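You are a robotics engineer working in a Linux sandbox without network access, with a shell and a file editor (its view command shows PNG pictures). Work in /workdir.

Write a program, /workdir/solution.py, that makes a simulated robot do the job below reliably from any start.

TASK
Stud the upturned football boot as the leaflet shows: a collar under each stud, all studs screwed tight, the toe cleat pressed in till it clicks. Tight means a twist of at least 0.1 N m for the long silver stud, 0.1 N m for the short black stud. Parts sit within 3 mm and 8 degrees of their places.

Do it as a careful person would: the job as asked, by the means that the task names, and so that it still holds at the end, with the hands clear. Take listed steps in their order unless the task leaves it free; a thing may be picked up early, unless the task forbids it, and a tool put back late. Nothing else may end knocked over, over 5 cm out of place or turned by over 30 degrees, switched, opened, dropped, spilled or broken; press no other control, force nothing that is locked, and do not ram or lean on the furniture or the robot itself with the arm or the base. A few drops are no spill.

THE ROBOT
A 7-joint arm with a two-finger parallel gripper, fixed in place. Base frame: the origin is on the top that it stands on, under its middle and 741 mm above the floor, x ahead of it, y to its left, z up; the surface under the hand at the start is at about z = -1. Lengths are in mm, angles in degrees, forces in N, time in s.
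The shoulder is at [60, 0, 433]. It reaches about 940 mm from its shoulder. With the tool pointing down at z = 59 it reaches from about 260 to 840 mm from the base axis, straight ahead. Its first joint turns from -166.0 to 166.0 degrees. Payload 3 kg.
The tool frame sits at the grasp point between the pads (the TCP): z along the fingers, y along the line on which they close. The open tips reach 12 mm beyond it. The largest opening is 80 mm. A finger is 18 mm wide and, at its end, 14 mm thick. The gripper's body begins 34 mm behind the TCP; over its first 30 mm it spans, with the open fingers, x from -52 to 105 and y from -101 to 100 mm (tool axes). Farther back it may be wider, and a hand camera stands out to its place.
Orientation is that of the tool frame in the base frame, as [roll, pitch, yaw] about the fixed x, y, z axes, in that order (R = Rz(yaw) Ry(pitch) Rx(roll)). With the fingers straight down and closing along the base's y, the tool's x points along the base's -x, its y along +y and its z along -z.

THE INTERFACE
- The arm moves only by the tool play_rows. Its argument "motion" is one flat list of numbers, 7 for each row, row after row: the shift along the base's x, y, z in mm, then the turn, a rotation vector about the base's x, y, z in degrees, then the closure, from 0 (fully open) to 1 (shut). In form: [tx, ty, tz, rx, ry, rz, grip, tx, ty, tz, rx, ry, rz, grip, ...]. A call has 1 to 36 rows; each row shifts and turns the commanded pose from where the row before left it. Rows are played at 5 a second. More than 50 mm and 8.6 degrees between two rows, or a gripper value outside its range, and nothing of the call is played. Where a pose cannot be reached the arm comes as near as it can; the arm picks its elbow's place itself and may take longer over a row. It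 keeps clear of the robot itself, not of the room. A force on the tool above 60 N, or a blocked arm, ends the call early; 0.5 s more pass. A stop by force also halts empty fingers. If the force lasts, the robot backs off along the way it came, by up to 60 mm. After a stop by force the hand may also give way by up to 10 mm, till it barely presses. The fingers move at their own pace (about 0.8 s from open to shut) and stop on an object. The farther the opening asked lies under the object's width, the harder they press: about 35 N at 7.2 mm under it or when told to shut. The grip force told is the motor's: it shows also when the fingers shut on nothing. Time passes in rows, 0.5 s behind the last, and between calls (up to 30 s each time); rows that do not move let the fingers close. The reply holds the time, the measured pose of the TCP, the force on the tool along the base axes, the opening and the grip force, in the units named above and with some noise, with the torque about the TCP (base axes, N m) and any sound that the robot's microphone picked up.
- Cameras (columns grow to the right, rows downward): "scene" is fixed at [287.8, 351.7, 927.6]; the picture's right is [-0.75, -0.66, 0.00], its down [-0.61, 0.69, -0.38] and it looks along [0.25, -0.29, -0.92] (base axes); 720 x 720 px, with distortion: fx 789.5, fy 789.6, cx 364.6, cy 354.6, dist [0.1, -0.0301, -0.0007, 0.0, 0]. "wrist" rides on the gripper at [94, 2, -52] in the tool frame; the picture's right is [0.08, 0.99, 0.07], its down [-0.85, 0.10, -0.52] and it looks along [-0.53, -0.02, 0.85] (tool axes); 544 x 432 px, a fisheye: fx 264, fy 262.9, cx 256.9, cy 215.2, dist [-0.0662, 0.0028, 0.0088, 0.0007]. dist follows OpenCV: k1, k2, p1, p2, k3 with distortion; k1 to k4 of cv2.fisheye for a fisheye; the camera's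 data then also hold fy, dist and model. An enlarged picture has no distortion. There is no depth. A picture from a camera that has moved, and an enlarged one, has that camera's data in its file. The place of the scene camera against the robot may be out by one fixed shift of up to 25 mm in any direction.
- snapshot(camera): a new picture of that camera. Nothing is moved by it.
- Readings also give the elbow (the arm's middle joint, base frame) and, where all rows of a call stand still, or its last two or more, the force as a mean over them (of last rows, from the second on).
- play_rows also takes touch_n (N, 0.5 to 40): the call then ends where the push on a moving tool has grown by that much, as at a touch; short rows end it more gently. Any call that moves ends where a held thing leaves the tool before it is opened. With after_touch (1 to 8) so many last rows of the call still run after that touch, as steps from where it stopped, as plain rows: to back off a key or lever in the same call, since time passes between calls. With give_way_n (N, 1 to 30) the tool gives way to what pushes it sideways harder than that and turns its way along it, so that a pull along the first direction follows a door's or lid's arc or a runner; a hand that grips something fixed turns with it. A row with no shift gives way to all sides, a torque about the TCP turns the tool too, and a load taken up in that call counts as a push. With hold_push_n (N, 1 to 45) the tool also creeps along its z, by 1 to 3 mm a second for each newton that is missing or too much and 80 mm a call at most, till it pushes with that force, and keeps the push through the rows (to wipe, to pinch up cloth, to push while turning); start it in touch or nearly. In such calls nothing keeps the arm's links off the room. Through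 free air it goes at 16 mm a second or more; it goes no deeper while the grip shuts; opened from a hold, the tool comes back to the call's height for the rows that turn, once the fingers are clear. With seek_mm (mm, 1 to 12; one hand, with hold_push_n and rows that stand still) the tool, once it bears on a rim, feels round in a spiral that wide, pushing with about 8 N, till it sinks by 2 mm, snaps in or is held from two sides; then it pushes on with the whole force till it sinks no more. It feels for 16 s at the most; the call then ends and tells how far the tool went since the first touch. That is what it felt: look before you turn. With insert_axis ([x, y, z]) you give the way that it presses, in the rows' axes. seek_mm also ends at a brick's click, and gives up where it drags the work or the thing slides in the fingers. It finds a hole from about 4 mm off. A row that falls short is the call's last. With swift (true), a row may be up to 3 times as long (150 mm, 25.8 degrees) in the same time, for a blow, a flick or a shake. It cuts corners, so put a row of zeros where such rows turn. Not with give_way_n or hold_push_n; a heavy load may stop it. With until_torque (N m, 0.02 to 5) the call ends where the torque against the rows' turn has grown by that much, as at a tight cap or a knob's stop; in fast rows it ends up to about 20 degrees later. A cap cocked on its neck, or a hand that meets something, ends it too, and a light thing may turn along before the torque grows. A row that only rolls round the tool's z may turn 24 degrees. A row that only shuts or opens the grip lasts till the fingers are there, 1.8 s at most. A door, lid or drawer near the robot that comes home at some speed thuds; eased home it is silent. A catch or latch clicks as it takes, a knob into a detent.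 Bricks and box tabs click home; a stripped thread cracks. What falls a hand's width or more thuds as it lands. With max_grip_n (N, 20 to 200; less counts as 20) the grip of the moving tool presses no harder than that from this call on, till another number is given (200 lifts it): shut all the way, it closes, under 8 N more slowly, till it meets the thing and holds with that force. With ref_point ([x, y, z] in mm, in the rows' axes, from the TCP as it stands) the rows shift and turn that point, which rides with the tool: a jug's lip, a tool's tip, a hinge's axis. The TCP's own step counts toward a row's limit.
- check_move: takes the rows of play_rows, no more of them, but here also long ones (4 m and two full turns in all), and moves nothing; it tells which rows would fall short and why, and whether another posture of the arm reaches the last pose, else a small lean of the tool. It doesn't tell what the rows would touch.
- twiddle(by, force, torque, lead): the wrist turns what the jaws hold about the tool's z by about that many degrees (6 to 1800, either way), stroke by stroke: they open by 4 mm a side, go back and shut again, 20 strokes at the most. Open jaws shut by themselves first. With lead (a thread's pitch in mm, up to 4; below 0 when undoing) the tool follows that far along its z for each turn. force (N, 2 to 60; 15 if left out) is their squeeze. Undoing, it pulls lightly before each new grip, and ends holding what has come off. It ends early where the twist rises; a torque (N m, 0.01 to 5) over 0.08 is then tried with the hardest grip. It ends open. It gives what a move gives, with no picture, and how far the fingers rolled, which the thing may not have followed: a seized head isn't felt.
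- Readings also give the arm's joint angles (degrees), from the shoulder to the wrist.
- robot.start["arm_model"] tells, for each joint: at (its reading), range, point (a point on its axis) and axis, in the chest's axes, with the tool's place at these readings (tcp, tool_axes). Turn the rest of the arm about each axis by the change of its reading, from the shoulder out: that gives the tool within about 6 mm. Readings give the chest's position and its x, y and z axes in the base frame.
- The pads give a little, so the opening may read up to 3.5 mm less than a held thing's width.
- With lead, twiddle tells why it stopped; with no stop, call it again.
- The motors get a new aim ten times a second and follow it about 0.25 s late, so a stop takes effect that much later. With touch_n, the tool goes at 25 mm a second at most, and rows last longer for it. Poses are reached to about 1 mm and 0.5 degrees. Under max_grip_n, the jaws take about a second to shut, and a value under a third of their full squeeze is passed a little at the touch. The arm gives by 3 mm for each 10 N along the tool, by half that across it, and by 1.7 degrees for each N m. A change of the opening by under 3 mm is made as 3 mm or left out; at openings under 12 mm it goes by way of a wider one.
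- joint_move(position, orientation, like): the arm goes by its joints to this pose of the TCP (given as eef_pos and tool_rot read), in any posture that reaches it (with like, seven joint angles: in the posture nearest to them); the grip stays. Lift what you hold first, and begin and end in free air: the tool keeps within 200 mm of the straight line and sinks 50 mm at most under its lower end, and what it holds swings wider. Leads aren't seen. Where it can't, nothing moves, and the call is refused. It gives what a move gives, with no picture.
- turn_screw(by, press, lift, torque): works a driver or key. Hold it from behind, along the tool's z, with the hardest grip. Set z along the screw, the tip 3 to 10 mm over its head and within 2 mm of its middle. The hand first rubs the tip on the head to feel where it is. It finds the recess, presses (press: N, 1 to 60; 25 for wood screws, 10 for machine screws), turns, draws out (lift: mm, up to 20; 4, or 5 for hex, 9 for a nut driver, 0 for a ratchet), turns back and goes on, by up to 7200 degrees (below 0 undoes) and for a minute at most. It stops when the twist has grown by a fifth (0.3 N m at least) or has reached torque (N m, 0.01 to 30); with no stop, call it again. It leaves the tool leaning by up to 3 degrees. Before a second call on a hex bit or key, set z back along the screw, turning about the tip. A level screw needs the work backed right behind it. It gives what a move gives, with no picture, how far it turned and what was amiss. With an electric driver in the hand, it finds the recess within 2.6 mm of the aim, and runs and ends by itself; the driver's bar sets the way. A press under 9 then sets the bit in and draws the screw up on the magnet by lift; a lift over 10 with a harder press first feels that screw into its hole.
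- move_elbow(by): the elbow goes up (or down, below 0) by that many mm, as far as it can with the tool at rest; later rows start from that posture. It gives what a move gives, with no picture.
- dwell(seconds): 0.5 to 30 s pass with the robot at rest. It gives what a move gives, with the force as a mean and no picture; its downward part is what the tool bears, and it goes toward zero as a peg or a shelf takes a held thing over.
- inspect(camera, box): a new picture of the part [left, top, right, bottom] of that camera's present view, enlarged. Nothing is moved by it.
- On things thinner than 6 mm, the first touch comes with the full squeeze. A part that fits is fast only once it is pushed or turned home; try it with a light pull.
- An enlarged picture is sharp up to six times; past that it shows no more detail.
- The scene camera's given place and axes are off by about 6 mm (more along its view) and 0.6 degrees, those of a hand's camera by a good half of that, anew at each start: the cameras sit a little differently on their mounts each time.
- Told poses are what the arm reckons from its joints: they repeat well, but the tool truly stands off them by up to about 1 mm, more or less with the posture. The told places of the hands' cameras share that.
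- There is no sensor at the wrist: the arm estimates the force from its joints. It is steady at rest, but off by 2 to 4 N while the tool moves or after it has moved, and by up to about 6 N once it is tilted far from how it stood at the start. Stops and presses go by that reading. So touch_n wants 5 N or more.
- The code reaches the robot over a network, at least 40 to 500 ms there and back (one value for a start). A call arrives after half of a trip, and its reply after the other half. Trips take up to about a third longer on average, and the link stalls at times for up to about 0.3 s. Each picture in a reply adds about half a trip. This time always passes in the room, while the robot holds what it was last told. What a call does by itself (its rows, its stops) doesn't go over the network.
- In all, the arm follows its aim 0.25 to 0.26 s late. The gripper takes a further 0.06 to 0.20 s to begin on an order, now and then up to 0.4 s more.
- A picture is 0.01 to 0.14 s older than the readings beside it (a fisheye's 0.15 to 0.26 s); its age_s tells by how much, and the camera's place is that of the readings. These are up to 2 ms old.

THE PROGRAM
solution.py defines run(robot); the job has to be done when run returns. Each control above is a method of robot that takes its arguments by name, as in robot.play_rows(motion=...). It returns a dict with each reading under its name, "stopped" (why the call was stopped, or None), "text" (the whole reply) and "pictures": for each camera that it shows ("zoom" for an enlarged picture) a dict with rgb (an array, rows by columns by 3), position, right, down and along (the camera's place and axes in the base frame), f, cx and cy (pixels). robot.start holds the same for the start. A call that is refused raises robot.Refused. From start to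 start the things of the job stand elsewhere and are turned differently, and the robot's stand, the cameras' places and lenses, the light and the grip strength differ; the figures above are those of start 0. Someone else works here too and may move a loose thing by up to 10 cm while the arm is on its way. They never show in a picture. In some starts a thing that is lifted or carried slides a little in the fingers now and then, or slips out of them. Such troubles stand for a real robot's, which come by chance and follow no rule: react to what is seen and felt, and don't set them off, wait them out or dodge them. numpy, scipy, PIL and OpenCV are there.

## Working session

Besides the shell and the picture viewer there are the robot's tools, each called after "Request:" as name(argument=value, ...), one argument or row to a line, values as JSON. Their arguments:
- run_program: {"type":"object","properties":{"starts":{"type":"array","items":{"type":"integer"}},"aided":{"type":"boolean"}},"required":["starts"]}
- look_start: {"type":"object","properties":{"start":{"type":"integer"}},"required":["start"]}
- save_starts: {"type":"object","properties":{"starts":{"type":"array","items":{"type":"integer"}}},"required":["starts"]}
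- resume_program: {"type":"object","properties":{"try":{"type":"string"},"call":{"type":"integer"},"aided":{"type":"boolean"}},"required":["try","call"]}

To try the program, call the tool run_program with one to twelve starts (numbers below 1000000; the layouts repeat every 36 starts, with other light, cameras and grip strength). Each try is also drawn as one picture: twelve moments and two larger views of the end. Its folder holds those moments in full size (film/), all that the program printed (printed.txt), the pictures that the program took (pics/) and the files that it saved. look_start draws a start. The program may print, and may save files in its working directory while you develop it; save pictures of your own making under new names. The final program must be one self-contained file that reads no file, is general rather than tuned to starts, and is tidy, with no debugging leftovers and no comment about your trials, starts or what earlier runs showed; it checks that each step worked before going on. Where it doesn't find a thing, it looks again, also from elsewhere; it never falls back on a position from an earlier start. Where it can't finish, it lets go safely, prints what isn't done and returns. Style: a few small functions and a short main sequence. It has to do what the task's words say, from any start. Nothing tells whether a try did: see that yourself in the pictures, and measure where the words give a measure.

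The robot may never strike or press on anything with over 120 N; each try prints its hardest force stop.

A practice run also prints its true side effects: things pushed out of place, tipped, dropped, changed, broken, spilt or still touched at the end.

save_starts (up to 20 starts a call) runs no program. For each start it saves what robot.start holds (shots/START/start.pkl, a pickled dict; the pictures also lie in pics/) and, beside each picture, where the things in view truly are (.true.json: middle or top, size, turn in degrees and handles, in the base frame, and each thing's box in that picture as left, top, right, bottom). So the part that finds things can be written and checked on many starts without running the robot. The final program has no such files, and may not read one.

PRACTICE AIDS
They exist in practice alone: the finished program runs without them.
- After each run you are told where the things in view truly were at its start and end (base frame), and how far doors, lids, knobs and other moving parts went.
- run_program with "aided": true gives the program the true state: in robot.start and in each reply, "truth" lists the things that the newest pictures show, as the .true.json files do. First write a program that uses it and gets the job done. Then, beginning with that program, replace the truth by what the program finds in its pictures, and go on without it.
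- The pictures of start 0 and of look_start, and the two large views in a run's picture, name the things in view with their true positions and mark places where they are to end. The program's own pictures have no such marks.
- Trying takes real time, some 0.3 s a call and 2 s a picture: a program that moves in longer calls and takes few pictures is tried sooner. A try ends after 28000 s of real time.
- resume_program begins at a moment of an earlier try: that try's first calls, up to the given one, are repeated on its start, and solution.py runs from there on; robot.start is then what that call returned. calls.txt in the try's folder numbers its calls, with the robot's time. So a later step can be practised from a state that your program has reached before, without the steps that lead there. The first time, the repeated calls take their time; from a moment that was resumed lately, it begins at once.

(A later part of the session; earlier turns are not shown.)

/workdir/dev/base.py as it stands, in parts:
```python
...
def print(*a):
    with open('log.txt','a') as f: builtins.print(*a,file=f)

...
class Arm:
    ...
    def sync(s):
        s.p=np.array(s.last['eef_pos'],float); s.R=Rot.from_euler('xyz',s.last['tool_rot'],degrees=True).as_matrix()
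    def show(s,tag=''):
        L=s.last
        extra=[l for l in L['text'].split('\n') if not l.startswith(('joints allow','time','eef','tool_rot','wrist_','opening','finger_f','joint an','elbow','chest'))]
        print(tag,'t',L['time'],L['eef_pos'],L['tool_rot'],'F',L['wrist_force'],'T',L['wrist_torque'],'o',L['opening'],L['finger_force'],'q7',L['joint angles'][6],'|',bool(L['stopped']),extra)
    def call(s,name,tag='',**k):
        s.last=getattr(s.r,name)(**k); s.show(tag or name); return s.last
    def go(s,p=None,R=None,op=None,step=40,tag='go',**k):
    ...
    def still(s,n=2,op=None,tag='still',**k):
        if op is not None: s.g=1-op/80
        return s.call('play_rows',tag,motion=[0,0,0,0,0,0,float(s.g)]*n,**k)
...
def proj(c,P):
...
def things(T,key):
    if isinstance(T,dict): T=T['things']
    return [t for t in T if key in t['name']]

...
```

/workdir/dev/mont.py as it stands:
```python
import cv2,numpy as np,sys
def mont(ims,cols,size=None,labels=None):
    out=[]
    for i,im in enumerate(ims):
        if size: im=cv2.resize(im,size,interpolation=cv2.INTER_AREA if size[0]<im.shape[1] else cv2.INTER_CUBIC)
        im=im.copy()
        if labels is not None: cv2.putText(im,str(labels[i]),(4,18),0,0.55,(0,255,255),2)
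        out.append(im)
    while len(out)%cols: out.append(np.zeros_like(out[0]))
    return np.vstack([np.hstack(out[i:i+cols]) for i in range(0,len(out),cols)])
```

Request:
resume_program(
  try="runs/007_start0",
  call=53,
  aided=true,
)

```text
start 0: the program ran to its end; ended at 422 s after 22 calls; force stops 0; side effects: none; picture: runs/009_start0/film.png
truly, at the start (base frame, mm): blue stud collar middle [757.0, 194.0, 14.0], turned 177.0 degrees; blue stud collar middle [691.0, 240.0, 14.0], turned 78.0 degrees; orange stud collar middle [676.0, 78.0, 3.0], turned 18.0 degrees; orange stud collar middle [710.0, 191.0, 14.0], turned -79.0 degrees; orange stud collar middle [740.0, 348.0, 3.0], turned -144.0 degrees; orange stud collar middle [633.0, 64.0, 14.0], turned -32.0 degrees; long silver stud middle [356.0, -55.0, 28.0], turned -57.0 degrees; long silver stud middle [388.0, -85.0, 28.0], turned -166.0 degrees; short black stud middle [386.0, -24.0, 26.0], turned -116.0 degrees; short black stud middle [417.0, -53.0, 26.0], turned -133.0 degrees; short black stud middle [325.0, -25.0, 26.0], turned 106.0 degrees; short black stud middle [355.0, 6.0, 26.0], turned 47.0 degrees; white toe cleat middle [583.0, 299.0, 24.0], turned 47.0 degrees; football boot stand middle [505.0, 102.0, 66.0], turned -133.0 degrees; studding board middle [505.0, 102.0, 11.0], turned -133.0 degrees; studding leaflet middle [691.0, -96.0, 132.0], turned -133.0 degrees
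truly, at the end (base frame, mm): blue stud collar middle [757.0, 194.0, 14.0], turned 176.0 degrees; blue stud collar middle [551.0, 177.0, 119.0], turned 153.0 degrees; orange stud collar middle [710.0, 191.0, 14.0], turned -79.0 degrees; orange stud collar middle [740.0, 348.0, 3.0], turned -144.0 degrees; long silver stud middle [551.0, 177.0, 127.0], turned -6.0 degrees; long silver stud middle [388.0, -85.0, 28.0], turned -166.0 degrees; short black stud middle [386.0, -24.0, 26.0], turned -116.0 degrees; short black stud middle [325.0, -25.0, 26.0], turned 106.0 degrees; short black stud middle [355.0, 6.0, 26.0], turned 47.0 degrees; white toe cleat middle [583.0, 299.0, 24.0], turned 46.0 degrees; football boot stand middle [506.0, 103.0, 66.0], turned -134.0 degrees; studding board middle [505.0, 102.0, 11.0], turned -134.0 degrees; studding leaflet middle [691.0, -96.0, 132.0], turned -133.0 degrees; blue work t-shirt middle [926.0, 368.0, 43.0], its own corners (two of the hem, then the upper outer ends) [[852.0, 427.0, 3.0], [947.0, 375.0, 1.0], [779.0, 330.0, 11.0], [917.0, 459.0, 0.0]], the middle of its top edge [984.0, 269.0, 3.0], 12% lying open
```

```bash
cd /workdir; R=$(ls -d runs/* | tail -1); grep -v ^zoom $R/log.txt | cut -c1-520
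```

```text
twiddle t 207.9 [551.8, 175.8, 136.0] [179.9, 0.1, 175.7] F [-1.1, -0.6, 1.0] T [0.19, -0.15, 0.09] o 21.9 0.0 q7 23.6 | False ['mean force: [-0.98, -0.78, 1.02]', 'fingers rolled: 486.0', 'strokes: 8']
[('blue stud collar', [551.0, 176.0, 119.0], 153.0), ('long silver stud', [551.0, 176.0, 127.0], -2.0)]
0.1 t 230.8 [551.6, 175.7, 136.0] [179.9, -0.3, 173.8] F [-0.6, -0.3, 0.0] T [0.03, -0.14, -0.09] o 22.2 0.2 q7 25.0 | True ['mean force: [-0.51, -0.31, 0.08]', 'fingers rolled: 60.0', 'strokes: 4', 'stopped: the twist at the wrist rose to the torque asked for']
[('blue stud collar', [551.0, 176.0, 119.0], 153.0), ('long silver stud', [551.0, 176.0, 127.0], -3.0)]
0.15 t 255.6 [551.2, 175.5, 136.2] [179.9, -0.2, 174.1] F [0.1, -2.3, 0.8] T [0.32, 0.04, -0.02] o 21.9 0.0 q7 24.6 | True ['mean force: [0.25, -2.35, 0.83]', 'fingers rolled: 111.0', 'strokes: 4', 'stopped: the twist at the wrist rose to the torque asked for']
[('blue stud collar', [551.0, 176.0, 119.0], 153.0), ('long silver stud', [551.0, 176.0, 127.0], -3.0)]
0.2 t 273.5 [551.2, 175.8, 136.6] [179.9, -0.6, 173.9] F [0.4, 0.4, 0.8] T [0.06, -0.1, -0.14] o 22.2 0.1 q7 24.6 | False ['mean force: [0.28, 0.38, 0.75]', 'fingers rolled: 120.0', 'strokes: 3']
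[('blue stud collar', [551.0, 176.0, 119.0], 153.0), ('long silver stud', [551.0, 176.0, 127.0], -4.0)]
0.25 t 291.4 [551.4, 176.0, 136.6] [-180.0, -0.4, 173.6] F [-1.4, -0.8, 1.2] T [0.16, -0.31, 0.02] o 22.2 0.1 q7 25.0 | False ['mean force: [-1.36, -0.7, 1.28]', 'fingers rolled: 120.0', 'strokes: 3']
[('blue stud collar', [551.0, 176.0, 119.0], 153.0), ('long silver stud', [551.0, 176.0, 127.0], -4.0)]
0.3 t 308.9 [551.3, 175.9, 136.6] [-179.8, -0.3, 173.2] F [-0.3, -0.5, 2.1] T [0.1, -0.04, 0.03] o 22.2 0.0 q7 25.5 | False ['mean force: [-0.4, -0.45, 1.99]', 'fingers rolled: 120.0', 'strokes: 3']
[('blue stud collar', [551.0, 176.0, 119.0], 153.0), ('long silver stud', [551.0, 176.0, 127.0], -4.0)]
0.4 t 332.8 [551.7, 176.1, 136.3] [179.9, -0.4, 172.3] F [0.0, -0.6, 1.6] T [0.18, -0.19, -0.08] o 21.9 0.1 q7 25.9 | True ['mean force: [-0.06, -0.61, 1.47]', 'fingers rolled: 119.0', 'strokes: 4', 'stopped: the twist at the wrist rose to the torque asked for']
[('blue stud collar', [551.0, 177.0, 119.0], 153.0), ('long silver stud', [551.0, 176.0, 127.0], -4.0)]
0.5 t 349.4 [551.7, 176.4, 137.7] [179.9, -0.2, 172.1] F [-0.8, -2.5, 0.3] T [0.38, -0.03, 0.03] o 21.9 0.0 q7 26.2 | False ['mean force: [-0.71, -2.47, 0.38]', 'fingers rolled: 120.0', 'strokes: 3']
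[('blue stud collar', [551.0, 177.0, 119.0], 153.0), ('long silver stud', [551.0, 176.0, 127.0], -4.0)]
0.65 t 374.2 [551.5, 176.6, 138.2] [179.9, -0.1, 171.0] F [-0.2, 1.1, 0.4] T [-0.03, -0.19, -0.07] o 21.6 0.0 q7 27.2 | False ['mean force: [-0.15, 0.98, 0.29]', 'fingers rolled: 120.0', 'strokes: 4']
[('blue stud collar', [551.0, 177.0, 119.0], 153.0), ('long silver stud', [551.0, 177.0, 127.0], -4.0)]
0.8 t 404.8 [552.0, 176.6, 138.4] [179.9, 0.1, 169.2] F [0.2, 0.0, -0.2] T [0.23, 0.01, -0.08] o 21.6 0.0 q7 28.7 | True ['mean force: [0.14, 0.0, -0.14]', 'fingers rolled: 110.0', 'strokes: 5', 'stopped: it turns too hard, or the strokes slip, at about 0.47 N m']
[('blue stud collar', [551.0, 177.0, 119.0], 153.0), ('long silver stud', [551.0, 177.0, 127.0], -5.0)]
1.0 t 421.8 [551.1, 176.8, 138.5] [179.9, -0.1, 169.3] F [0.2, -1.2, 1.1] T [0.17, -0.01, -0.04] o 21.9 0.1 q7 28.5 | False ['mean force: [0.17, -1.26, 1.12]', 'fingers rolled: 120.0', 'strokes: 3']
[('blue stud collar', [551.0, 177.0, 119.0], 153.0), ('long silver stud', [551.0, 177.0, 127.0], -6.0)]
```

```bash
cd /workdir; sed -n 44,52p runs/007_start0/calls.txt; cat > dev/e6.py <<'E'
def run(robot):
    A=Arm(robot)
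    def tr():
        T=robot.snapshot(camera='wrist')['truth']
        print([(t['name'],t['centre'],t['yaw'],t['tilt']) for t in things(T,'') if np.linalg.norm(np.array(t['centre'])-A.last['eef_pos'])<45 and 'boot' not in t['name']])
    op=1-21/80
    def roll(a,n,g,lead=0): return [0,0,-lead*a/360/n,0,0,-a/n,g]*n
    A.call('play_rows','first',motion=roll(60,6,1),hold_push_n=5); tr()
    for i in range(8):
        A.call('play_rows','back',motion=roll(0,1,op)+roll(-240,10,op)+roll(0,1,op)+roll(0,1,1))
        L=A.call('play_rows','fwd',motion=roll(240,12,1,0.8),until_torque=0.25)
        if i<2 or L['stopped']: tr()
        if L['stopped'] and i>4: break
    A.call('play_rows','open',motion=roll(0,3,op)); tr()
    A.call('play_rows','back',motion=roll(-15,1,op)+roll(0,1,op)+roll(0,3,1),max_grip_n=35); tr()
    for i in range(8):
        A.call('play_rows','step',motion=roll(3,1,1))
    tr()
    A.call('play_rows','open',motion=roll(0,3,op)); tr()
    A.call('play_rows','back',motion=roll(-20,1,op)+roll(0,1,op)+roll(0,3,1),max_grip_n=35)
    A.call('play_rows','slow',motion=roll(60,30,1),until_torque=0.25); tr()
    A.call('play_rows','open',motion=roll(0,3,op)); tr()
E
cat dev/base.py dev/e6.py > solution.py
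```

```text
44 49.4 s snapshot
45 49.8 s inspect
46 51.4 s play_rows
47 52.6 s play_rows
48 53.0 s snapshot
49 53.4 s inspect
50 81.2 s twiddle
51 81.5 s snapshot
52 82.0 s inspect
```

Request:
resume_program(
  try="runs/007_start0",
  call=47,
  aided=true,
)

```text
start 0: the program ran to its end; ended at 150 s after 40 calls; force stops 0; side effects: none; picture: runs/010_start0/film.png
truly, at the start (base frame, mm): blue stud collar middle [757.0, 194.0, 14.0], turned 177.0 degrees; blue stud collar middle [691.0, 240.0, 14.0], turned 78.0 degrees; orange stud collar middle [676.0, 78.0, 3.0], turned 18.0 degrees; orange stud collar middle [710.0, 191.0, 14.0], turned -79.0 degrees; orange stud collar middle [740.0, 348.0, 3.0], turned -144.0 degrees; orange stud collar middle [633.0, 64.0, 14.0], turned -32.0 degrees; long silver stud middle [356.0, -55.0, 28.0], turned -57.0 degrees; long silver stud middle [388.0, -85.0, 28.0], turned -166.0 degrees; short black stud middle [386.0, -24.0, 26.0], turned -116.0 degrees; short black stud middle [417.0, -53.0, 26.0], turned -133.0 degrees; short black stud middle [325.0, -25.0, 26.0], turned 106.0 degrees; short black stud middle [355.0, 6.0, 26.0], turned 47.0 degrees; white toe cleat middle [583.0, 299.0, 24.0], turned 47.0 degrees; football boot stand middle [505.0, 102.0, 66.0], turned -133.0 degrees; studding board middle [505.0, 102.0, 11.0], turned -133.0 degrees; studding leaflet middle [691.0, -96.0, 132.0], turned -133.0 degrees
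truly, at the end (base frame, mm): blue stud collar middle [757.0, 194.0, 14.0], turned 177.0 degrees; blue stud collar middle [550.0, 177.0, 119.0], turned 163.0 degrees; orange stud collar middle [710.0, 191.0, 14.0], turned -79.0 degrees; orange stud collar middle [740.0, 348.0, 3.0], turned -144.0 degrees; long silver stud middle [550.0, 177.0, 127.0], turned -7.0 degrees; long silver stud middle [388.0, -85.0, 28.0], turned -166.0 degrees; short black stud middle [386.0, -24.0, 26.0], turned -116.0 degrees; short black stud middle [417.0, -53.0, 26.0], turned -134.0 degrees; short black stud middle [325.0, -25.0, 26.0], turned 106.0 degrees; short black stud middle [355.0, 6.0, 26.0], turned 47.0 degrees; white toe cleat middle [583.0, 300.0, 24.0], turned 46.0 degrees; football boot stand middle [506.0, 103.0, 66.0], turned -133.0 degrees; studding board middle [505.0, 102.0, 11.0], turned -134.0 degrees; studding leaflet middle [691.0, -96.0, 132.0], turned -133.0 degrees; blue work t-shirt middle [926.0, 368.0, 43.0], its own corners (two of the hem, then the upper outer ends) [[852.0, 427.0, 3.0], [947.0, 375.0, 1.0], [779.0, 330.0, 11.0], [917.0, 459.0, 0.0]], the middle of its top edge [984.0, 269.0, 3.0], 12% lying open
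```

```bash
cd /workdir; R=$(ls -d runs/* | tail -1); grep -v ^zoom $R/log.txt | cut -c1-320 | sed "s/('blue stud collar'[^)]*), //"
```

```text
first t 54.6 [550.9, 175.7, 138.2] [179.9, -0.2, 123.1] F [-2.9, -2.1, 2.7] T [0.24, -0.23, -0.03] o 12.9 20.1 q7 82.0 | False []
[('long silver stud', [550.0, 177.0, 130.0], -117.0, 0)]
back t 60.5 [550.6, 176.2, 136.6] [179.7, -0.2, 3.2] F [-0.2, -0.4, 0.9] T [0.02, -0.05, -0.22] o 12.9 19.2 q7 -124.6 | False ['mean force: [-0.26, -0.71, 0.57]']
fwd t 62.2 [550.6, 176.0, 136.6] [-180.0, 0.0, -44.8] F [-1.2, -1.2, 1.5] T [0.17, -0.06, -0.05] o 12.9 19.9 q7 -81.8 | True ['stopped in row 3: the torque grew by the amount asked; the commanded pose is now the measured one']
[('long silver stud', [550.0, 177.0, 130.0], -164.0, 0)]
back t 66.2 [550.6, 176.0, 136.3] [180.0, -0.1, 97.1] F [0.4, -0.4, 1.5] T [0.01, -0.1, -0.06] o 21.0 0.0 q7 -209.0 | False ['out of reach, approached as far as the arm can: row 8 (row 8: joint 7 at its end (1 is at the shoulder); short by 0.0 mm and 24.0 degrees)']
fwd t 69.4 [549.8, 176.0, 136.3] [179.8, -0.1, -143.2] F [-2.9, -3.0, 0.4] T [0.28, -0.2, -0.2] o 12.9 19.7 q7 31.3 | False []
[('long silver stud', [550.0, 177.0, 130.0], -23.0, 0)]
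back t 75.2 [550.4, 176.6, 136.9] [-179.9, 0.2, 97.2] F [-1.7, -2.1, 0.7] T [0.24, -0.18, -0.15] o 12.9 19.9 q7 -209.0 | False ['mean force: [-1.75, -1.91, 1.06]']
fwd t 80.0 [550.3, 176.2, 136.4] [179.9, -0.1, -143.0] F [-0.6, -0.8, 1.2] T [0.2, -0.08, -0.12] o 12.9 20.4 q7 31.1 | False []
back t 84.5 [550.4, 176.3, 136.9] [179.9, -0.1, 97.1] F [-0.8, -0.7, 0.3] T [0.09, -0.17, 0.02] o 12.9 20.4 q7 -209.0 | False ['mean force: [-0.86, -0.6, 0.43]']
fwd t 87.7 [550.4, 176.3, 136.4] [-180.0, -0.1, -143.1] F [-1.4, -1.5, 1.2] T [0.23, -0.25, -0.02] o 12.9 20.4 q7 31.2 | False []
back t 91.9 [550.2, 176.4, 136.6] [179.7, 0.3, 97.2] F [-1.6, 0.6, 0.9] T [-0.02, -0.44, -0.02] o 12.9 20.3 q7 -208.7 | False ['mean force: [-1.77, 0.37, 0.93]']
fwd t 95.8 [550.1, 176.4, 136.1] [179.9, -0.1, -142.8] F [-1.2, -0.6, -1.4] T [0.23, -0.34, 0.12] o 12.9 20.4 q7 30.9 | False []
back t 101.2 [550.2, 175.8, 138.0] [179.8, 0.2, 97.0] F [-1.6, -0.8, 3.7] T [0.04, -0.28, -0.05] o 12.9 20.7 q7 -208.7 | False ['mean force: [-1.3, -0.72, 1.36]']
fwd t 104.9 [550.4, 176.3, 137.1] [179.7, 0.1, -143.0] F [-0.2, -0.4, 1.6] T [-0.05, -0.14, -0.15] o 12.9 20.6 q7 31.0 | False []
back t 109.9 [550.1, 176.1, 137.0] [179.8, 0.0, 96.9] F [-0.1, -0.6, 0.4] T [0.14, -0.19, -0.06] o 12.9 20.5 q7 -208.6 | False ['mean force: [-0.28, -0.24, 0.43]']
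fwd t 113.1 [550.3, 176.3, 136.4] [179.8, 0.2, -143.0] F [-1.6, 0.9, 0.8] T [0.0, -0.29, 0.03] o 12.9 20.7 q7 31.1 | False []
back t 118.8 [550.2, 176.1, 136.2] [-180.0, -0.1, 96.9] F [-1.1, -0.1, 1.7] T [0.11, -0.08, -0.02] o 12.9 20.3 q7 -208.8 | False ['mean force: [-1.1, -0.12, 1.61]']
fwd t 122.9 [550.4, 176.6, 136.7] [180.0, 0.0, -143.0] F [-1.0, -1.1, 1.2] T [0.2, -0.07, -0.07] o 14.4 22.2 q7 31.2 | False []
open t 124.5 [550.4, 176.6, 136.7] [179.9, 0.0, -143.0] F [-1.4, -1.7, 0.9] T [0.26, -0.08, -0.07] o 21.3 0.0 q7 31.1 | False ['mean force: [-1.3, -1.49, 0.92]']
[('long silver stud', [550.0, 177.0, 127.0], 4.0, 0)]
back t 127.4 [550.4, 176.7, 136.7] [179.9, 0.1, -127.6] F [-0.8, -0.9, 1.4] T [-0.07, -0.24, 0.25] o 12.9 35.1 q7 15.8 | False ['mean force: [-0.25, -0.89, 1.27]']
[('long silver stud', [550.0, 177.0, 127.0], 3.0, 0)]
step t 128.9 [550.3, 176.8, 136.7] [179.9, 0.1, -130.6] F [1.1, 0.1, 1.1] T [0.06, -0.21, 0.05] o 12.9 34.6 q7 18.8 | False []
step t 129.9 [550.4, 176.7, 136.7] [179.9, 0.1, -133.6] F [0.4, 0.5, 1.2] T [-0.1, -0.21, 0.2] o 13.5 35.5 q7 21.8 | False []
step t 130.9 [550.5, 176.7, 136.7] [179.9, 0.1, -136.5] F [-0.3, 0.2, 0.8] T [-0.05, -0.17, 0.14] o 13.8 35.1 q7 24.7 | False []
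step t 131.9 [550.4, 176.7, 136.7] [-180.0, 0.1, -139.6] F [-0.6, -0.5, 0.9] T [-0.02, 0.06, 0.08] o 13.8 34.9 q7 27.8 | False []
step t 132.9 [550.5, 176.7, 136.7] [-180.0, 0.1, -142.7] F [-0.1, -0.6, 1.7] T [0.02, -0.06, 0.23] o 14.1 35.0 q7 30.9 | False []
step t 133.9 [550.5, 176.7, 136.7] [-180.0, 0.1, -145.6] F [-0.3, -0.9, 1.2] T [0.26, -0.14, -0.03] o 14.1 35.0 q7 33.8 | False []
step t 134.9 [550.5, 176.6, 136.7] [-180.0, 0.1, -148.8] F [-1.9, -0.9, 1.3] T [0.11, -0.43, -0.08] o 14.1 35.2 q7 37.0 | False []
step t 135.9 [550.6, 176.6, 136.7] [-180.0, 0.1, -151.9] F [-0.7, -1.2, 1.6] T [0.25, -0.28, 0.05] o 14.1 35.3 q7 40.1 | False []
[('long silver stud', [550.0, 177.0, 127.0], -1.0, 0)]
open t 138.0 [550.6, 176.6, 136.7] [-180.0, 0.1, -151.9] F [-0.8, -1.0, 1.5] T [0.25, -0.28, -0.01] o 21.3 0.1 q7 40.1 | False ['mean force: [-0.78, -1.01, 1.53]']
[('long silver stud', [550.0, 177.0, 127.0], -1.0, 0)]
back t 140.7 [550.5, 176.8, 136.8] [179.9, 0.1, -131.8] F [-0.3, -0.2, 1.4] T [0.16, -0.16, 0.23] o 12.9 35.6 q7 19.9 | False ['mean force: [-1.3, 0.08, 1.65]']
slow t 147.5 [550.8, 176.3, 136.7] [-179.9, 0.2, 168.7] F [-1.1, -0.7, 0.3] T [0.01, -0.26, 0.16] o 12.6 35.0 q7 79.6 | False []
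[('long silver stud', [550.0, 177.0, 127.0], -6.0, 0)]
open t 149.6 [550.8, 176.2, 136.7] [-179.9, 0.2, 168.0] F [-0.8, -0.1, 0.4] T [0.05, -0.16, -0.06] o 20.7 0.0 q7 80.3 | False ['mean force: [-0.71, -0.1, 0.39]']
[('long silver stud', [550.0, 177.0, 127.0], -7.0, 0)]
```

```bash
cd /workdir; cat > dev/e7.py <<'E'
def run(robot):
    A=Arm(robot)
    def tr():
        T=robot.snapshot(camera='wrist')['truth']
        print([(t['centre'],t['yaw'],t['tilt'],t['foot_top_z']) for t in things(T,'silver') if np.linalg.norm(np.array(t['centre'])-A.last['eef_pos'])<45])
    def roll(a,n,g,lead=0): return [0,0,-lead*a/360/n,0,0,-a/n,g]*n
    C=np.array([550.6,176.3,0])
    for d in ([0,0],[1,0],[0,1.6],[-2.2,0]):
        A.sync(); A.go([*A.p[:2],144],tag='up'); A.go(C+[*d,144],step=.5,tag=str(d)); A.go(C+[*d,134],step=1,touch_n=6,tag='touch')
        A.still(4,hold_push_n=6,give_way_n=1,tag='give'); 
        A.still(2,hold_push_n=8,seek_mm=3,tag='seek'); tr()
    for a in (30,60):
        A.call('play_rows','turn',motion=roll(a,3,1),hold_push_n=5); A.sync()
        A.go(A.p+[0,0,3],step=1,touch_n=5,tag='pull'); tr()
        A.go(A.p-[0,0,5],step=1,touch_n=5,tag='touch')
E
python3 - <<'E'
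s=open('/workdir/dev/base.py').read()
s=s.replace("extra=[l for l","extra=[l.split('; the commanded')[0] for l")
open('/workdir/dev/base.py','w').write(s)
E
cat dev/base.py dev/e7.py > solution.py
```

```text
(no output)
```

Request:
resume_program(
  try="runs/007_start0",
  call=47,
  aided=true,
)

```text
start 0: the program ran to its end; ended at 161 s after 32 calls; force stops 0; side effects: stud collar is still touched; stud tip is still touched; picture: runs/011_start0/film.png
truly, at the start (base frame, mm): blue stud collar middle [757.0, 194.0, 14.0], turned 177.0 degrees; blue stud collar middle [691.0, 240.0, 14.0], turned 78.0 degrees; orange stud collar middle [676.0, 78.0, 3.0], turned 18.0 degrees; orange stud collar middle [710.0, 191.0, 14.0], turned -79.0 degrees; orange stud collar middle [740.0, 348.0, 3.0], turned -144.0 degrees; orange stud collar middle [633.0, 64.0, 14.0], turned -32.0 degrees; long silver stud middle [356.0, -55.0, 28.0], turned -57.0 degrees; long silver stud middle [388.0, -85.0, 28.0], turned -166.0 degrees; short black stud middle [386.0, -24.0, 26.0], turned -116.0 degrees; short black stud middle [417.0, -53.0, 26.0], turned -133.0 degrees; short black stud middle [325.0, -25.0, 26.0], turned 106.0 degrees; short black stud middle [355.0, 6.0, 26.0], turned 47.0 degrees; white toe cleat middle [583.0, 299.0, 24.0], turned 47.0 degrees; football boot stand middle [505.0, 102.0, 66.0], turned -133.0 degrees; studding board middle [505.0, 102.0, 11.0], turned -133.0 degrees; studding leaflet middle [691.0, -96.0, 132.0], turned -133.0 degrees
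truly, at the end (base frame, mm): blue stud collar middle [757.0, 194.0, 14.0], turned 177.0 degrees; blue stud collar middle [550.0, 184.0, 119.0], turned -173.0 degrees; orange stud collar middle [711.0, 191.0, 14.0], turned -79.0 degrees; orange stud collar middle [740.0, 348.0, 3.0], turned -144.0 degrees; long silver stud middle [549.0, 173.0, 131.0], turned -146.0 degrees; long silver stud middle [388.0, -85.0, 28.0], turned -166.0 degrees; short black stud middle [386.0, -24.0, 26.0], turned -116.0 degrees; short black stud middle [325.0, -25.0, 26.0], turned 106.0 degrees; short black stud middle [355.0, 6.0, 26.0], turned 47.0 degrees; white toe cleat middle [583.0, 300.0, 24.0], turned 46.0 degrees; football boot stand middle [506.0, 109.0, 66.0], turned -133.0 degrees; studding board middle [506.0, 102.0, 11.0], turned -134.0 degrees; studding leaflet middle [691.0, -96.0, 132.0], turned -133.0 degrees; blue work t-shirt middle [926.0, 368.0, 43.0], its own corners (two of the hem, then the upper outer ends) [[852.0, 427.0, 3.0], [947.0, 375.0, 1.0], [779.0, 330.0, 11.0], [917.0, 459.0, 0.0]], the middle of its top edge [984.0, 269.0, 3.0], 12% lying open
```

```bash
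cd /workdir; R=$(ls -d runs/* | tail -1); grep -v ^zoom $R/log.txt | cut -c1-320 | sed "s/ T \[[^]]*\]//"
```

```text
up t 53.6 [551.6, 176.5, 145.3] [179.9, -0.1, -176.9] F [0.1, -0.9, 1.9] o 12.9 20.2 q7 32.5 | False []
[0, 0] t 54.9 [550.0, 176.6, 144.5] [179.9, -0.1, -176.9] F [0.2, -1.4, 1.7] o 12.9 20.2 q7 32.7 | False []
touch t 57.3 [550.0, 176.3, 138.1] [179.9, -0.1, -176.9] F [0.0, -0.9, 0.4] o 12.9 20.3 q7 33.0 | True ['stopped in row 8: the force on the tool changed by as much as was asked']
give t 58.9 [550.0, 176.3, 138.0] [179.9, 0.0, -176.8] F [0.0, -0.1, 5.0] o 12.9 20.1 q7 33.0 | False ['mean force: [-1.1, -0.88, 5.13]']
seek t 76.1 [552.4, 175.2, 135.5] [179.8, 0.1, -177.3] F [-0.7, 3.1, 6.7] o 12.9 19.5 q7 32.6 | False ['mean force: [-0.14, -0.21, 8.63]', 'the tool went since the first touch: [2.2, -1.1, -2.5]']
[([550.0, 176.0, 130.0], -57.0, 0, [120.0, 141.0])]
up t 77.6 [551.6, 173.2, 141.2] [179.8, 0.1, -176.3] F [-1.5, 0.4, 0.6] o 12.9 19.6 q7 31.2 | False []
[1, 0] t 79.0 [550.5, 173.8, 140.5] [179.8, 0.0, -176.4] F [-1.5, -0.2, 0.4] o 12.9 20.1 q7 31.4 | False []
touch t 80.9 [549.6, 174.1, 137.6] [179.8, 0.0, -176.3] F [-1.5, 0.5, -0.2] o 12.9 19.9 q7 31.6 | True ['stopped in row 6: the force on the tool changed by as much as was asked']
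give t 82.5 [550.4, 174.4, 135.8] [179.9, 0.1, -176.4] F [-1.2, -1.0, 6.4] o 12.9 19.7 q7 31.7 | False ['mean force: [-0.95, -0.99, 5.17]']
seek t 99.5 [551.2, 177.6, 135.6] [179.8, -0.1, -177.3] F [-6.8, -4.0, 9.9] o 12.9 20.0 q7 31.8 | False ['mean force: [-1.02, -0.92, 8.92]', 'the tool went since the first touch: [0.6, 3.1, -0.1]']
[([548.0, 178.0, 130.0], -57.0, 0, [120.0, 141.0])]
up t 101.0 [551.0, 179.1, 140.5] [179.7, -0.1, -176.7] F [-0.2, 0.8, 0.6] o 12.9 20.1 q7 31.1 | False []
[0, 1.6] t 102.2 [551.0, 179.1, 140.6] [179.7, -0.1, -176.7] F [-0.3, 0.8, 0.6] o 12.9 19.9 q7 31.1 | False []
touch t 104.8 [551.2, 179.4, 135.9] [179.7, -0.1, -176.7] F [-1.0, 0.0, 1.0] o 12.9 20.0 q7 31.4 | True ['stopped in row 9: the force on the tool changed by as much as was asked']
give t 106.5 [551.4, 179.3, 135.8] [179.7, 0.0, -176.7] F [-1.7, -0.1, 5.6] o 12.9 19.9 q7 31.4 | False ['mean force: [-1.26, 0.14, 4.96]']
seek t 123.5 [552.4, 182.7, 135.6] [179.5, 0.0, -177.0] F [-5.0, 0.1, 9.5] o 12.9 20.4 q7 30.9 | False ['mean force: [-1.02, -0.42, 9.11]', 'the tool went since the first touch: [1.0, 3.7, 0.0]']
[([549.0, 183.0, 131.0], -57.0, 0, [120.0, 142.0])]
up t 125.1 [553.8, 181.5, 141.4] [179.5, 0.0, -176.5] F [-0.2, -0.6, 1.2] o 12.9 20.1 q7 30.0 | False []
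[-2.2, 0] t 129.1 [550.0, 175.2, 140.7] [179.5, 0.0, -176.5] F [0.0, -0.3, 1.2] o 12.9 20.6 q7 29.6 | False []
touch t 131.2 [550.4, 175.5, 138.4] [179.6, 0.0, -176.5] F [-0.7, -1.0, 1.4] o 12.9 20.4 q7 29.7 | True ['stopped in row 6: the force on the tool changed by as much as was asked']
give t 132.8 [550.9, 175.4, 138.1] [179.5, 0.0, -176.5] F [-2.4, -1.9, 7.5] o 12.9 20.1 q7 29.6 | False ['mean force: [-1.92, -1.71, 5.69]']
seek t 149.8 [550.5, 171.2, 135.3] [179.0, 0.4, -176.1] F [-2.3, 1.3, 10.5] o 12.9 20.6 q7 28.2 | False ['mean force: [-1.65, -0.67, 8.88]', 'the tool went since the first touch: [-0.2, -4.2, -2.7]']
[([547.0, 171.0, 131.0], -56.0, 1, [120.0, 142.0])]
turn t 151.7 [549.9, 169.7, 135.5] [179.0, 0.2, 153.5] F [-0.3, 0.4, 5.0] o 12.9 20.4 q7 53.2 | False []
pull t 153.1 [549.8, 169.6, 138.0] [179.1, 0.2, 153.4] F [0.0, -0.9, 0.6] o 12.9 20.2 q7 53.2 | False []
[([546.0, 171.0, 133.0], -86.0, 1, [122.0, 144.0])]
touch t 155.5 [550.6, 170.2, 135.6] [179.1, 0.2, 153.4] F [-0.1, -0.7, 0.9] o 12.9 19.8 q7 53.3 | True ['stopped in row 5: the force on the tool changed by as much as was asked']
turn t 157.0 [550.5, 169.6, 135.7] [179.2, 0.2, 92.8] F [-2.8, -1.4, 6.6] o 12.9 20.5 q7 103.0 | False []
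pull t 158.4 [549.8, 169.7, 136.7] [179.2, 0.2, 93.5] F [-1.4, 0.2, 0.3] o 12.9 19.9 q7 102.4 | False []
[([549.0, 173.0, 132.0], -146.0, 1, [121.0, 143.0])]
touch t 160.5 [550.1, 169.8, 135.7] [179.2, 0.2, 93.6] F [-1.4, 0.1, 0.8] o 12.9 20.2 q7 102.3 | True ['stopped in row 4: the force on the tool changed by as much as was asked']
```

```bash
cd /workdir; cat > dev/e8.py <<'E'
def run(robot):
    A=Arm(robot)
    def tr():
        T=robot.snapshot(camera='wrist')['truth']
        print([(t['centre'],t['yaw'],t['tilt'],t['foot_top_z']) for t in things(T,'silver')+things(T,'boot') if np.linalg.norm(np.array(t['centre'])-A.last['eef_pos'])<145])
    def roll(a,n,g,lead=0): return [0,0,-lead*a/360/n,0,0,-a/n,g]*n
    for a in (15,30,60,90):
        A.call('play_rows',f'turn{a}',motion=roll(a,a//15+1,1),hold_push_n=4); A.sync()
        A.go(A.p+[0,0,5],step=1,touch_n=5,tag='pull'); tr()
        A.go(A.p-[0,0,6],step=1,touch_n=5,tag='touch')
    A.sync()
    for i in range(6):
        A.go(A.p+[0,0,1],tag='lift')
    tr()
    A.go(A.p-[0,0,8],step=1,touch_n=5,tag='touch')
    for i in range(4):
        A.go(A.p+[0,1,0],tag='side')
    tr()
E
cat dev/base.py dev/e8.py > solution.py
cat > dev/ortho.py <<'E'
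import sys; sys.path.insert(0,'dev')
import numpy as np,cv2,pickle,json
from base import proj
from mont import mont
def ortho(c,o,ex,ey,n,m):
    P=np.array(o,float)+np.arange(n)[None,:,None]*np.array(ex)+np.arange(m)[:,None,None]*np.array(ey)
    u=proj(c,P).astype('f4'); return cv2.remap(c['rgb'],u[...,0],u[...,1],cv2.INTER_LINEAR)[...,::-1]
if __name__=='__main__':
    ims=[];S=[0,1,7,11,20,21,24,30]
    for i in S:
        c=pickle.load(open(f'shots/{i}/start.pkl','rb'))['pictures']['scene']
        im=ortho(c,[-200,250,100],[1,0,0],[0,-1,0],500,500).copy()
        for k in range(0,500,50): im[k,::4]=(0,255,0); im[::4,k]=(0,255,0)
        cv2.circle(im,(200,250),4,(0,0,255),-1)
        ims.append(im)
    cv2.imwrite('view/a.png',mont(ims,4,(400,400),S))
E
python3 dev/ortho.py
```

```text
(no output)
```

Request:
resume_program(
  try="runs/007_start0",
  call=47,
  aided=true,
)

```text
start 0: the program ran to its end; ended at 86 s after 29 calls; force stops 0; side effects: stud tip is still touched; picture: runs/012_start0/film.png
truly, at the start (base frame, mm): blue stud collar middle [757.0, 194.0, 14.0], turned 177.0 degrees; blue stud collar middle [691.0, 240.0, 14.0], turned 78.0 degrees; orange stud collar middle [676.0, 78.0, 3.0], turned 18.0 degrees; orange stud collar middle [710.0, 191.0, 14.0], turned -79.0 degrees; orange stud collar middle [740.0, 348.0, 3.0], turned -144.0 degrees; orange stud collar middle [633.0, 64.0, 14.0], turned -32.0 degrees; long silver stud middle [356.0, -55.0, 28.0], turned -57.0 degrees; long silver stud middle [388.0, -85.0, 28.0], turned -166.0 degrees; short black stud middle [386.0, -24.0, 26.0], turned -116.0 degrees; short black stud middle [417.0, -53.0, 26.0], turned -133.0 degrees; short black stud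 middle [325.0, -25.0, 26.0], turned 106.0 degrees; short black stud middle [355.0, 6.0, 26.0], turned 47.0 degrees; white toe cleat middle [583.0, 299.0, 24.0], turned 47.0 degrees; football boot stand middle [505.0, 102.0, 66.0], turned -133.0 degrees; studding board middle [505.0, 102.0, 11.0], turned -133.0 degrees; studding leaflet middle [691.0, -96.0, 132.0], turned -133.0 degrees
truly, at the end (base frame, mm): blue stud collar middle [757.0, 194.0, 14.0], turned 177.0 degrees; blue stud collar middle [552.0, 178.0, 119.0], turned 161.0 degrees; orange stud collar middle [676.0, 78.0, 3.0], turned 18.0 degrees; orange stud collar middle [711.0, 191.0, 14.0], turned -79.0 degrees; orange stud collar middle [740.0, 348.0, 3.0], turned -144.0 degrees; orange stud collar middle [633.0, 64.0, 14.0], turned -32.0 degrees; long silver stud middle [552.0, 178.0, 130.0], turned 154.0 degrees; long silver stud middle [388.0, -84.0, 28.0], turned -166.0 degrees; short black stud middle [386.0, -24.0, 26.0], turned -116.0 degrees; short black stud middle [417.0, -53.0, 26.0], turned -134.0 degrees; short black stud middle [325.0, -25.0, 26.0], turned 106.0 degrees; short black stud middle [355.0, 6.0, 26.0], turned 47.0 degrees; white toe cleat middle [583.0, 300.0, 24.0], turned 46.0 degrees; football boot stand middle [507.0, 104.0, 66.0], turned -134.0 degrees; studding board middle [505.0, 102.0, 11.0], turned -134.0 degrees; studding leaflet middle [691.0, -96.0, 132.0], turned -133.0 degrees
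```

```bash
cd /workdir; R=$(ls -d runs/* | tail -1); grep -v ^zoom $R/log.txt | cut -c1-320 | sed "s/ T \[[^]]*\]//"
```

```text
turn15 t 53.9 [551.4, 176.1, 137.7] [179.9, -0.1, 167.7] F [-2.0, -2.2, 7.8] o 12.9 20.2 q7 45.7 | False []
pull t 55.6 [551.4, 176.1, 137.7] [179.9, -0.1, 167.8] F [-0.4, -1.2, 2.4] o 12.9 20.2 q7 45.6 | True ['stopped in row 5: the force on the tool changed by as much as was asked']
[([550.0, 177.0, 130.0], -72.0, 0, [120.0, 141.0]), ([505.0, 103.0, 66.0], -133.0, 0, [10.0, 121.0])]
touch t 57.6 [551.4, 176.1, 137.7] [179.9, -0.1, 167.8] F [-0.2, -1.0, 2.3] o 12.9 20.3 q7 45.5 | True ['stopped in row 3: the force on the tool changed by as much as was asked']
turn30 t 59.0 [551.0, 175.4, 137.9] [179.8, -0.2, 137.9] F [-1.6, -1.6, 1.2] o 12.9 19.8 q7 69.9 | False []
pull t 60.6 [551.0, 175.4, 137.9] [179.8, -0.2, 138.1] F [-1.2, -1.4, 1.1] o 12.9 19.7 q7 69.8 | True ['stopped in row 4: the force on the tool changed by as much as was asked']
[([550.0, 177.0, 130.0], -102.0, 0, [119.0, 141.0]), ([505.0, 103.0, 66.0], -133.0, 0, [10.0, 121.0])]
touch t 62.5 [551.0, 175.4, 137.9] [179.8, -0.2, 138.1] F [-0.5, -1.2, 1.2] o 12.9 20.2 q7 69.8 | True ['stopped in row 3: the force on the tool changed by as much as was asked']
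turn60 t 64.4 [550.3, 175.5, 137.7] [-179.9, -0.1, 78.0] F [-2.3, -2.3, 0.9] o 12.9 19.9 q7 118.6 | False []
pull t 66.0 [550.3, 175.7, 137.7] [-179.9, -0.1, 78.2] F [-3.0, -2.4, 0.9] o 12.9 20.3 q7 116.6 | True ['stopped in row 4: the force on the tool changed by as much as was asked']
[([550.0, 177.0, 130.0], -161.0, 0, [119.0, 141.0]), ([506.0, 103.0, 66.0], -133.0, 0, [10.0, 121.0])]
touch t 67.9 [550.4, 175.8, 137.7] [-180.0, -0.2, 78.2] F [-0.7, -1.7, 0.4] o 12.9 20.0 q7 114.4 | True ['stopped in row 4: the force on the tool changed by as much as was asked']
turn90 t 69.5 [549.9, 175.8, 136.3] [-179.9, 0.2, 33.5] F [-1.5, -4.3, -5.3] o 12.9 20.4 q7 119.8 | False ['out of reach, approached as far as the arm can: row 4 (row 4: joint 7 at its end (1 is at the shoulder); short by 0.0 mm and 7.0 degrees)']
pull t 70.6 [550.0, 176.2, 136.3] [-179.9, 0.0, 33.5] F [0.6, -2.1, 0.5] o 12.9 19.8 q7 118.7 | True ['stopped in row 1: the force on the tool changed by as much as was asked']
[([551.0, 176.0, 130.0], 154.0, 0, [119.0, 141.0]), ([506.0, 102.0, 66.0], -134.0, 0, [10.0, 121.0])]
touch t 72.6 [550.0, 176.2, 136.3] [-179.9, 0.0, 33.5] F [0.4, -1.3, 1.2] o 12.9 20.2 q7 118.7 | True ['stopped in row 3: the force on the tool changed by as much as was asked']
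lift t 73.6 [550.1, 176.1, 136.3] [-179.8, 0.1, 33.5] F [-1.6, 0.7, -1.3] o 12.9 19.7 q7 118.7 | False []
lift t 74.5 [550.3, 176.0, 136.3] [-179.8, 0.1, 33.5] F [-0.7, 1.0, -4.6] o 12.9 19.7 q7 118.7 | False []
lift t 75.5 [550.6, 176.0, 136.1] [-179.9, 0.2, 33.5] F [-1.3, -2.4, -10.4] o 12.9 20.0 q7 118.9 | False []
lift t 76.5 [550.7, 176.1, 136.8] [-179.9, 0.1, 33.5] F [0.5, -1.8, -11.1] o 13.2 19.8 q7 118.8 | False []
lift t 77.5 [550.6, 176.2, 138.6] [-179.9, 0.1, 33.5] F [-0.5, -1.2, -10.8] o 12.9 20.7 q7 118.7 | False []
lift t 78.5 [550.6, 176.0, 140.1] [-179.9, 0.1, 33.5] F [-0.3, -1.7, -9.5] o 13.2 20.7 q7 118.8 | False []
[([552.0, 176.0, 130.0], 154.0, 0, [119.0, 141.0]), ([507.0, 102.0, 66.0], -134.0, 0, [10.0, 121.0])]
touch t 81.0 [550.6, 175.9, 140.3] [-179.9, 0.0, 33.5] F [-1.3, -1.6, 1.2] o 12.9 20.7 q7 118.8 | True ['stopped in row 6: the force on the tool changed by as much as was asked']
side t 82.0 [550.6, 176.0, 140.3] [-179.9, 0.1, 33.5] F [-3.6, -3.2, 1.8] o 12.9 20.3 q7 118.9 | False []
side t 83.0 [550.9, 176.7, 140.1] [-179.9, 0.2, 33.4] F [-2.8, -5.6, 1.9] o 12.9 19.5 q7 118.9 | False []
side t 84.0 [551.1, 177.6, 140.3] [-180.0, 0.2, 33.4] F [-1.6, -6.3, 1.1] o 12.9 20.3 q7 118.9 | False []
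side t 85.0 [551.3, 177.9, 140.3] [-180.0, 0.2, 33.4] F [-3.1, -6.3, 1.0] o 12.9 20.3 q7 118.9 | False []
[([552.0, 178.0, 130.0], 154.0, 0, [119.0, 141.0]), ([507.0, 104.0, 66.0], -134.0, 0, [10.0, 121.0])]
```

View /workdir/view/a.png

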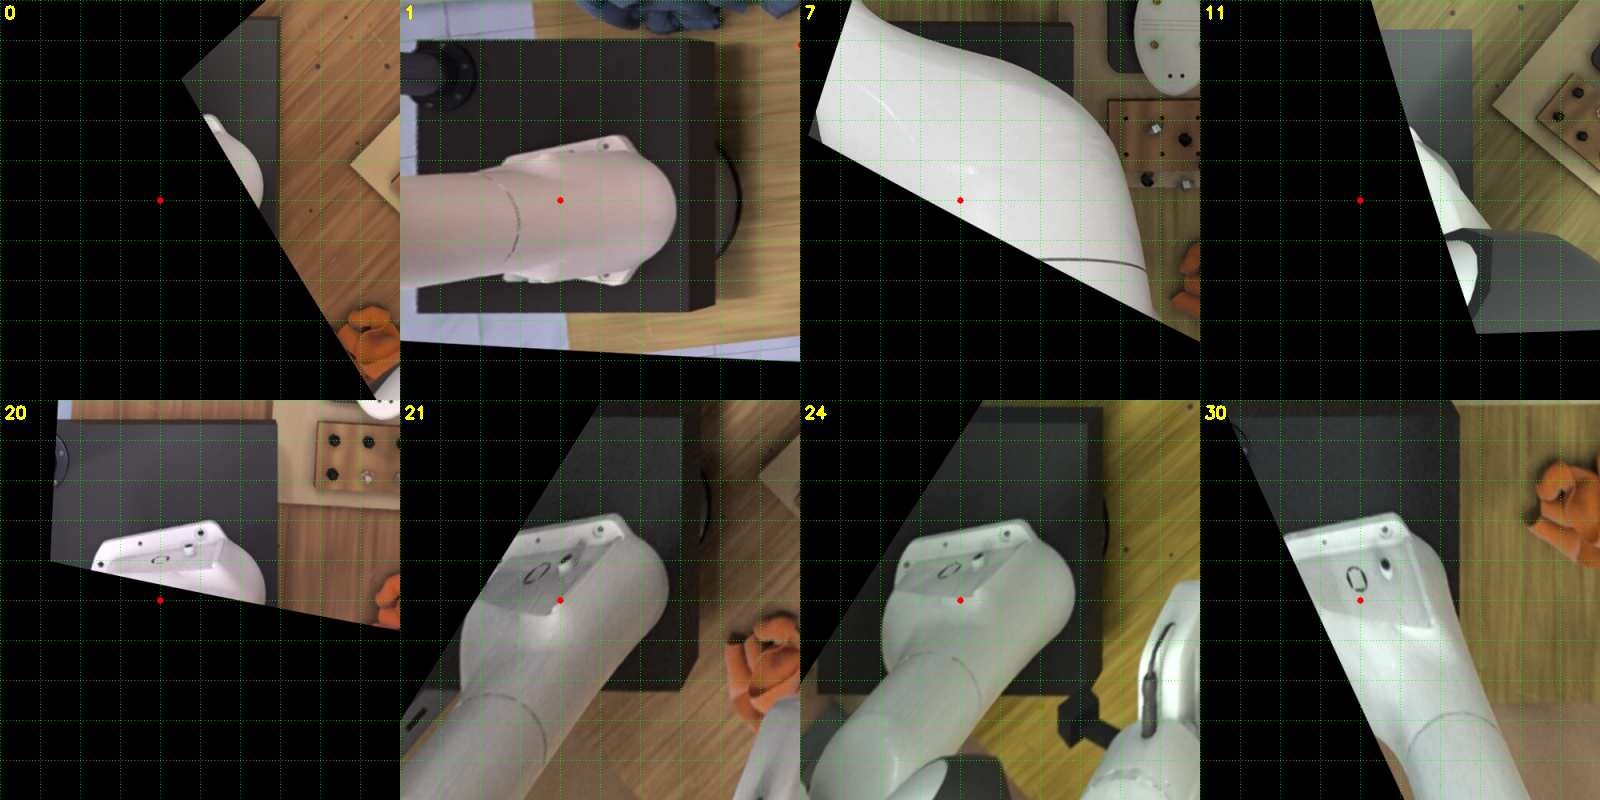

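```bash
cd /workdir; cat > dev/lay2.py <<'E'
import sys; sys.path.insert(0,'dev')
import json,pickle,numpy as np,glob,cv2,itertools
from base import proj,things,Rot
from mont import mont
im=np.full((560,900,3),255,np.uint8); f=lambda p:(int(450+p[0]),int(380-p[1]))
for i in list(range(36))+[43,58]:
    t=json.load(open(f'shots/{i}/pics/000_scene.true.json'))['things']
    b=things(t,'boot')
    if not b: continue
    b=b[0]; s=b['size'][0]/270; R=Rot.from_euler('z',b['yaw'],degrees=True).as_matrix(); loc=lambda p:(np.array(p)-b['centre'])@R
    for x in t:
        n=x['name']; p=loc(x['centre']) if 'centre' in x else None
        if 'collar' in n: cv2.circle(im,f(p),3,(255,0,0) if 'blue' in n else (0,120,255),-1 if not x['tilt'] else 1)
        elif n.endswith(' stud'): cv2.circle(im,f(p),2,(0,0,0),-1)
        elif 'cleat' in n: cv2.circle(im,f(p),2,(0,160,0),-1)
        elif 'leaflet' in n:
            Q=Rot.from_euler('z',x['yaw'],degrees=True).as_matrix()
            cv2.line(im,f(loc(x['centre']+Q@[-210,-96.5,0])),f(loc(x['centre']+Q@[210,-96.5,0])),(150,150,150))
        elif 'shirt' in n or 'cloth' in n: cv2.circle(im,f(p),6,(200,0,200),1)
    p=loc([0,0,0]); print(i,round(s,3),p[:2].round(),end='; ')
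for k in range(-400,401,50): im[::5,450+k]=0
for k in range(-150,351,50): im[380-k,::5]=0
cv2.rectangle(im,f([-135,-65]),f([135,65]),(0,0,0))
ims=[]
for i in (8,3,2,12,21,29):
    d=pickle.load(open(f'shots/{i}/start.pkl','rb')); c=d['pictures']['scene']; w=d['pictures']['wrist']
    R=Rot.from_euler('xyz',d['tool_rot'],degrees=True).as_matrix(); p=np.array(d['eef_pos']); g=c['rgb'][...,::-1].copy()
    A=np.c_[w['right'],w['down'],w['along']]
    for (o,M,bx) in [(p,R,((-32,32),(-102,102),(-103,-34))),(p,R,((-52,-30),(-16,16),(-75,-34))),(w['position'],A,((-17,17),(-14,14),(-30,0))),(p,R,((-9,9),(-54,54),(-6,12)))]:
        V=np.array(list(itertools.product(*bx))); u=proj(c,o+V@M.T)
        for a in range(8):
            for k in (1,2,4): cv2.line(g,tuple(u[a].astype(int)),tuple(u[a^k].astype(int)),(0,0,255))
    u=proj(c,p+[-10,0,70]); ims.append(cv2.getRectSubPix(g,(380,380),(float(u[0]),float(u[1]))))
m=mont(ims,3,(340,340)); o=np.full((680,900,3),255,np.uint8); o[:560]=im
cv2.imwrite('view/a.png',np.hstack([o,m]))
E
python3 dev/lay2.py
```

```text
0 0.937 [ 419. -300.]; 2 1.03 [ 446. -286.]; 3 0.978 [-539. -268.]; 4 0.989 [ 408. -292.]; 5 1.033 [-471. -221.]; 6 1.059 [-528. -254.]; 8 0.974 [ 393. -299.]; 9 0.941 [-518. -276.]; 10 0.974 [ 437. -259.]; 11 0.941 [ 476. -196.]; 12 0.985 [ 487. -139.]; 13 0.941 [ 463. -253.]; 14 0.941 [-473. -317.]; 15 0.978 [ 456. -307.]; 17 1.026 [ 422. -210.]; 18 1.03 [ 478. -324.]; 19 1.026 [ 384. -292.]; 20 1.026 [ 379. -272.]; 21 0.944 [ 436. -216.]; 23 0.948 [ 500. -208.]; 24 0.93 [ 478. -276.]; 25 1.041 [ 482. -238.]; 26 1.019 [-517. -260.]; 27 0.981 [ 400. -302.]; 28 0.956 [-492. -327.]; 29 1.07 [ 392. -275.]; 30 1.041 [ 419. -286.]; 31 0.989 [ 451. -197.]; 33 1.074 [-548. -256.]; 34 0.952 [ 506. -244.]; 35 1.004 [ 496. -284.];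 43 1.081 [ 277. -279.]; 58 1.041 [-588. -303.]; 
```

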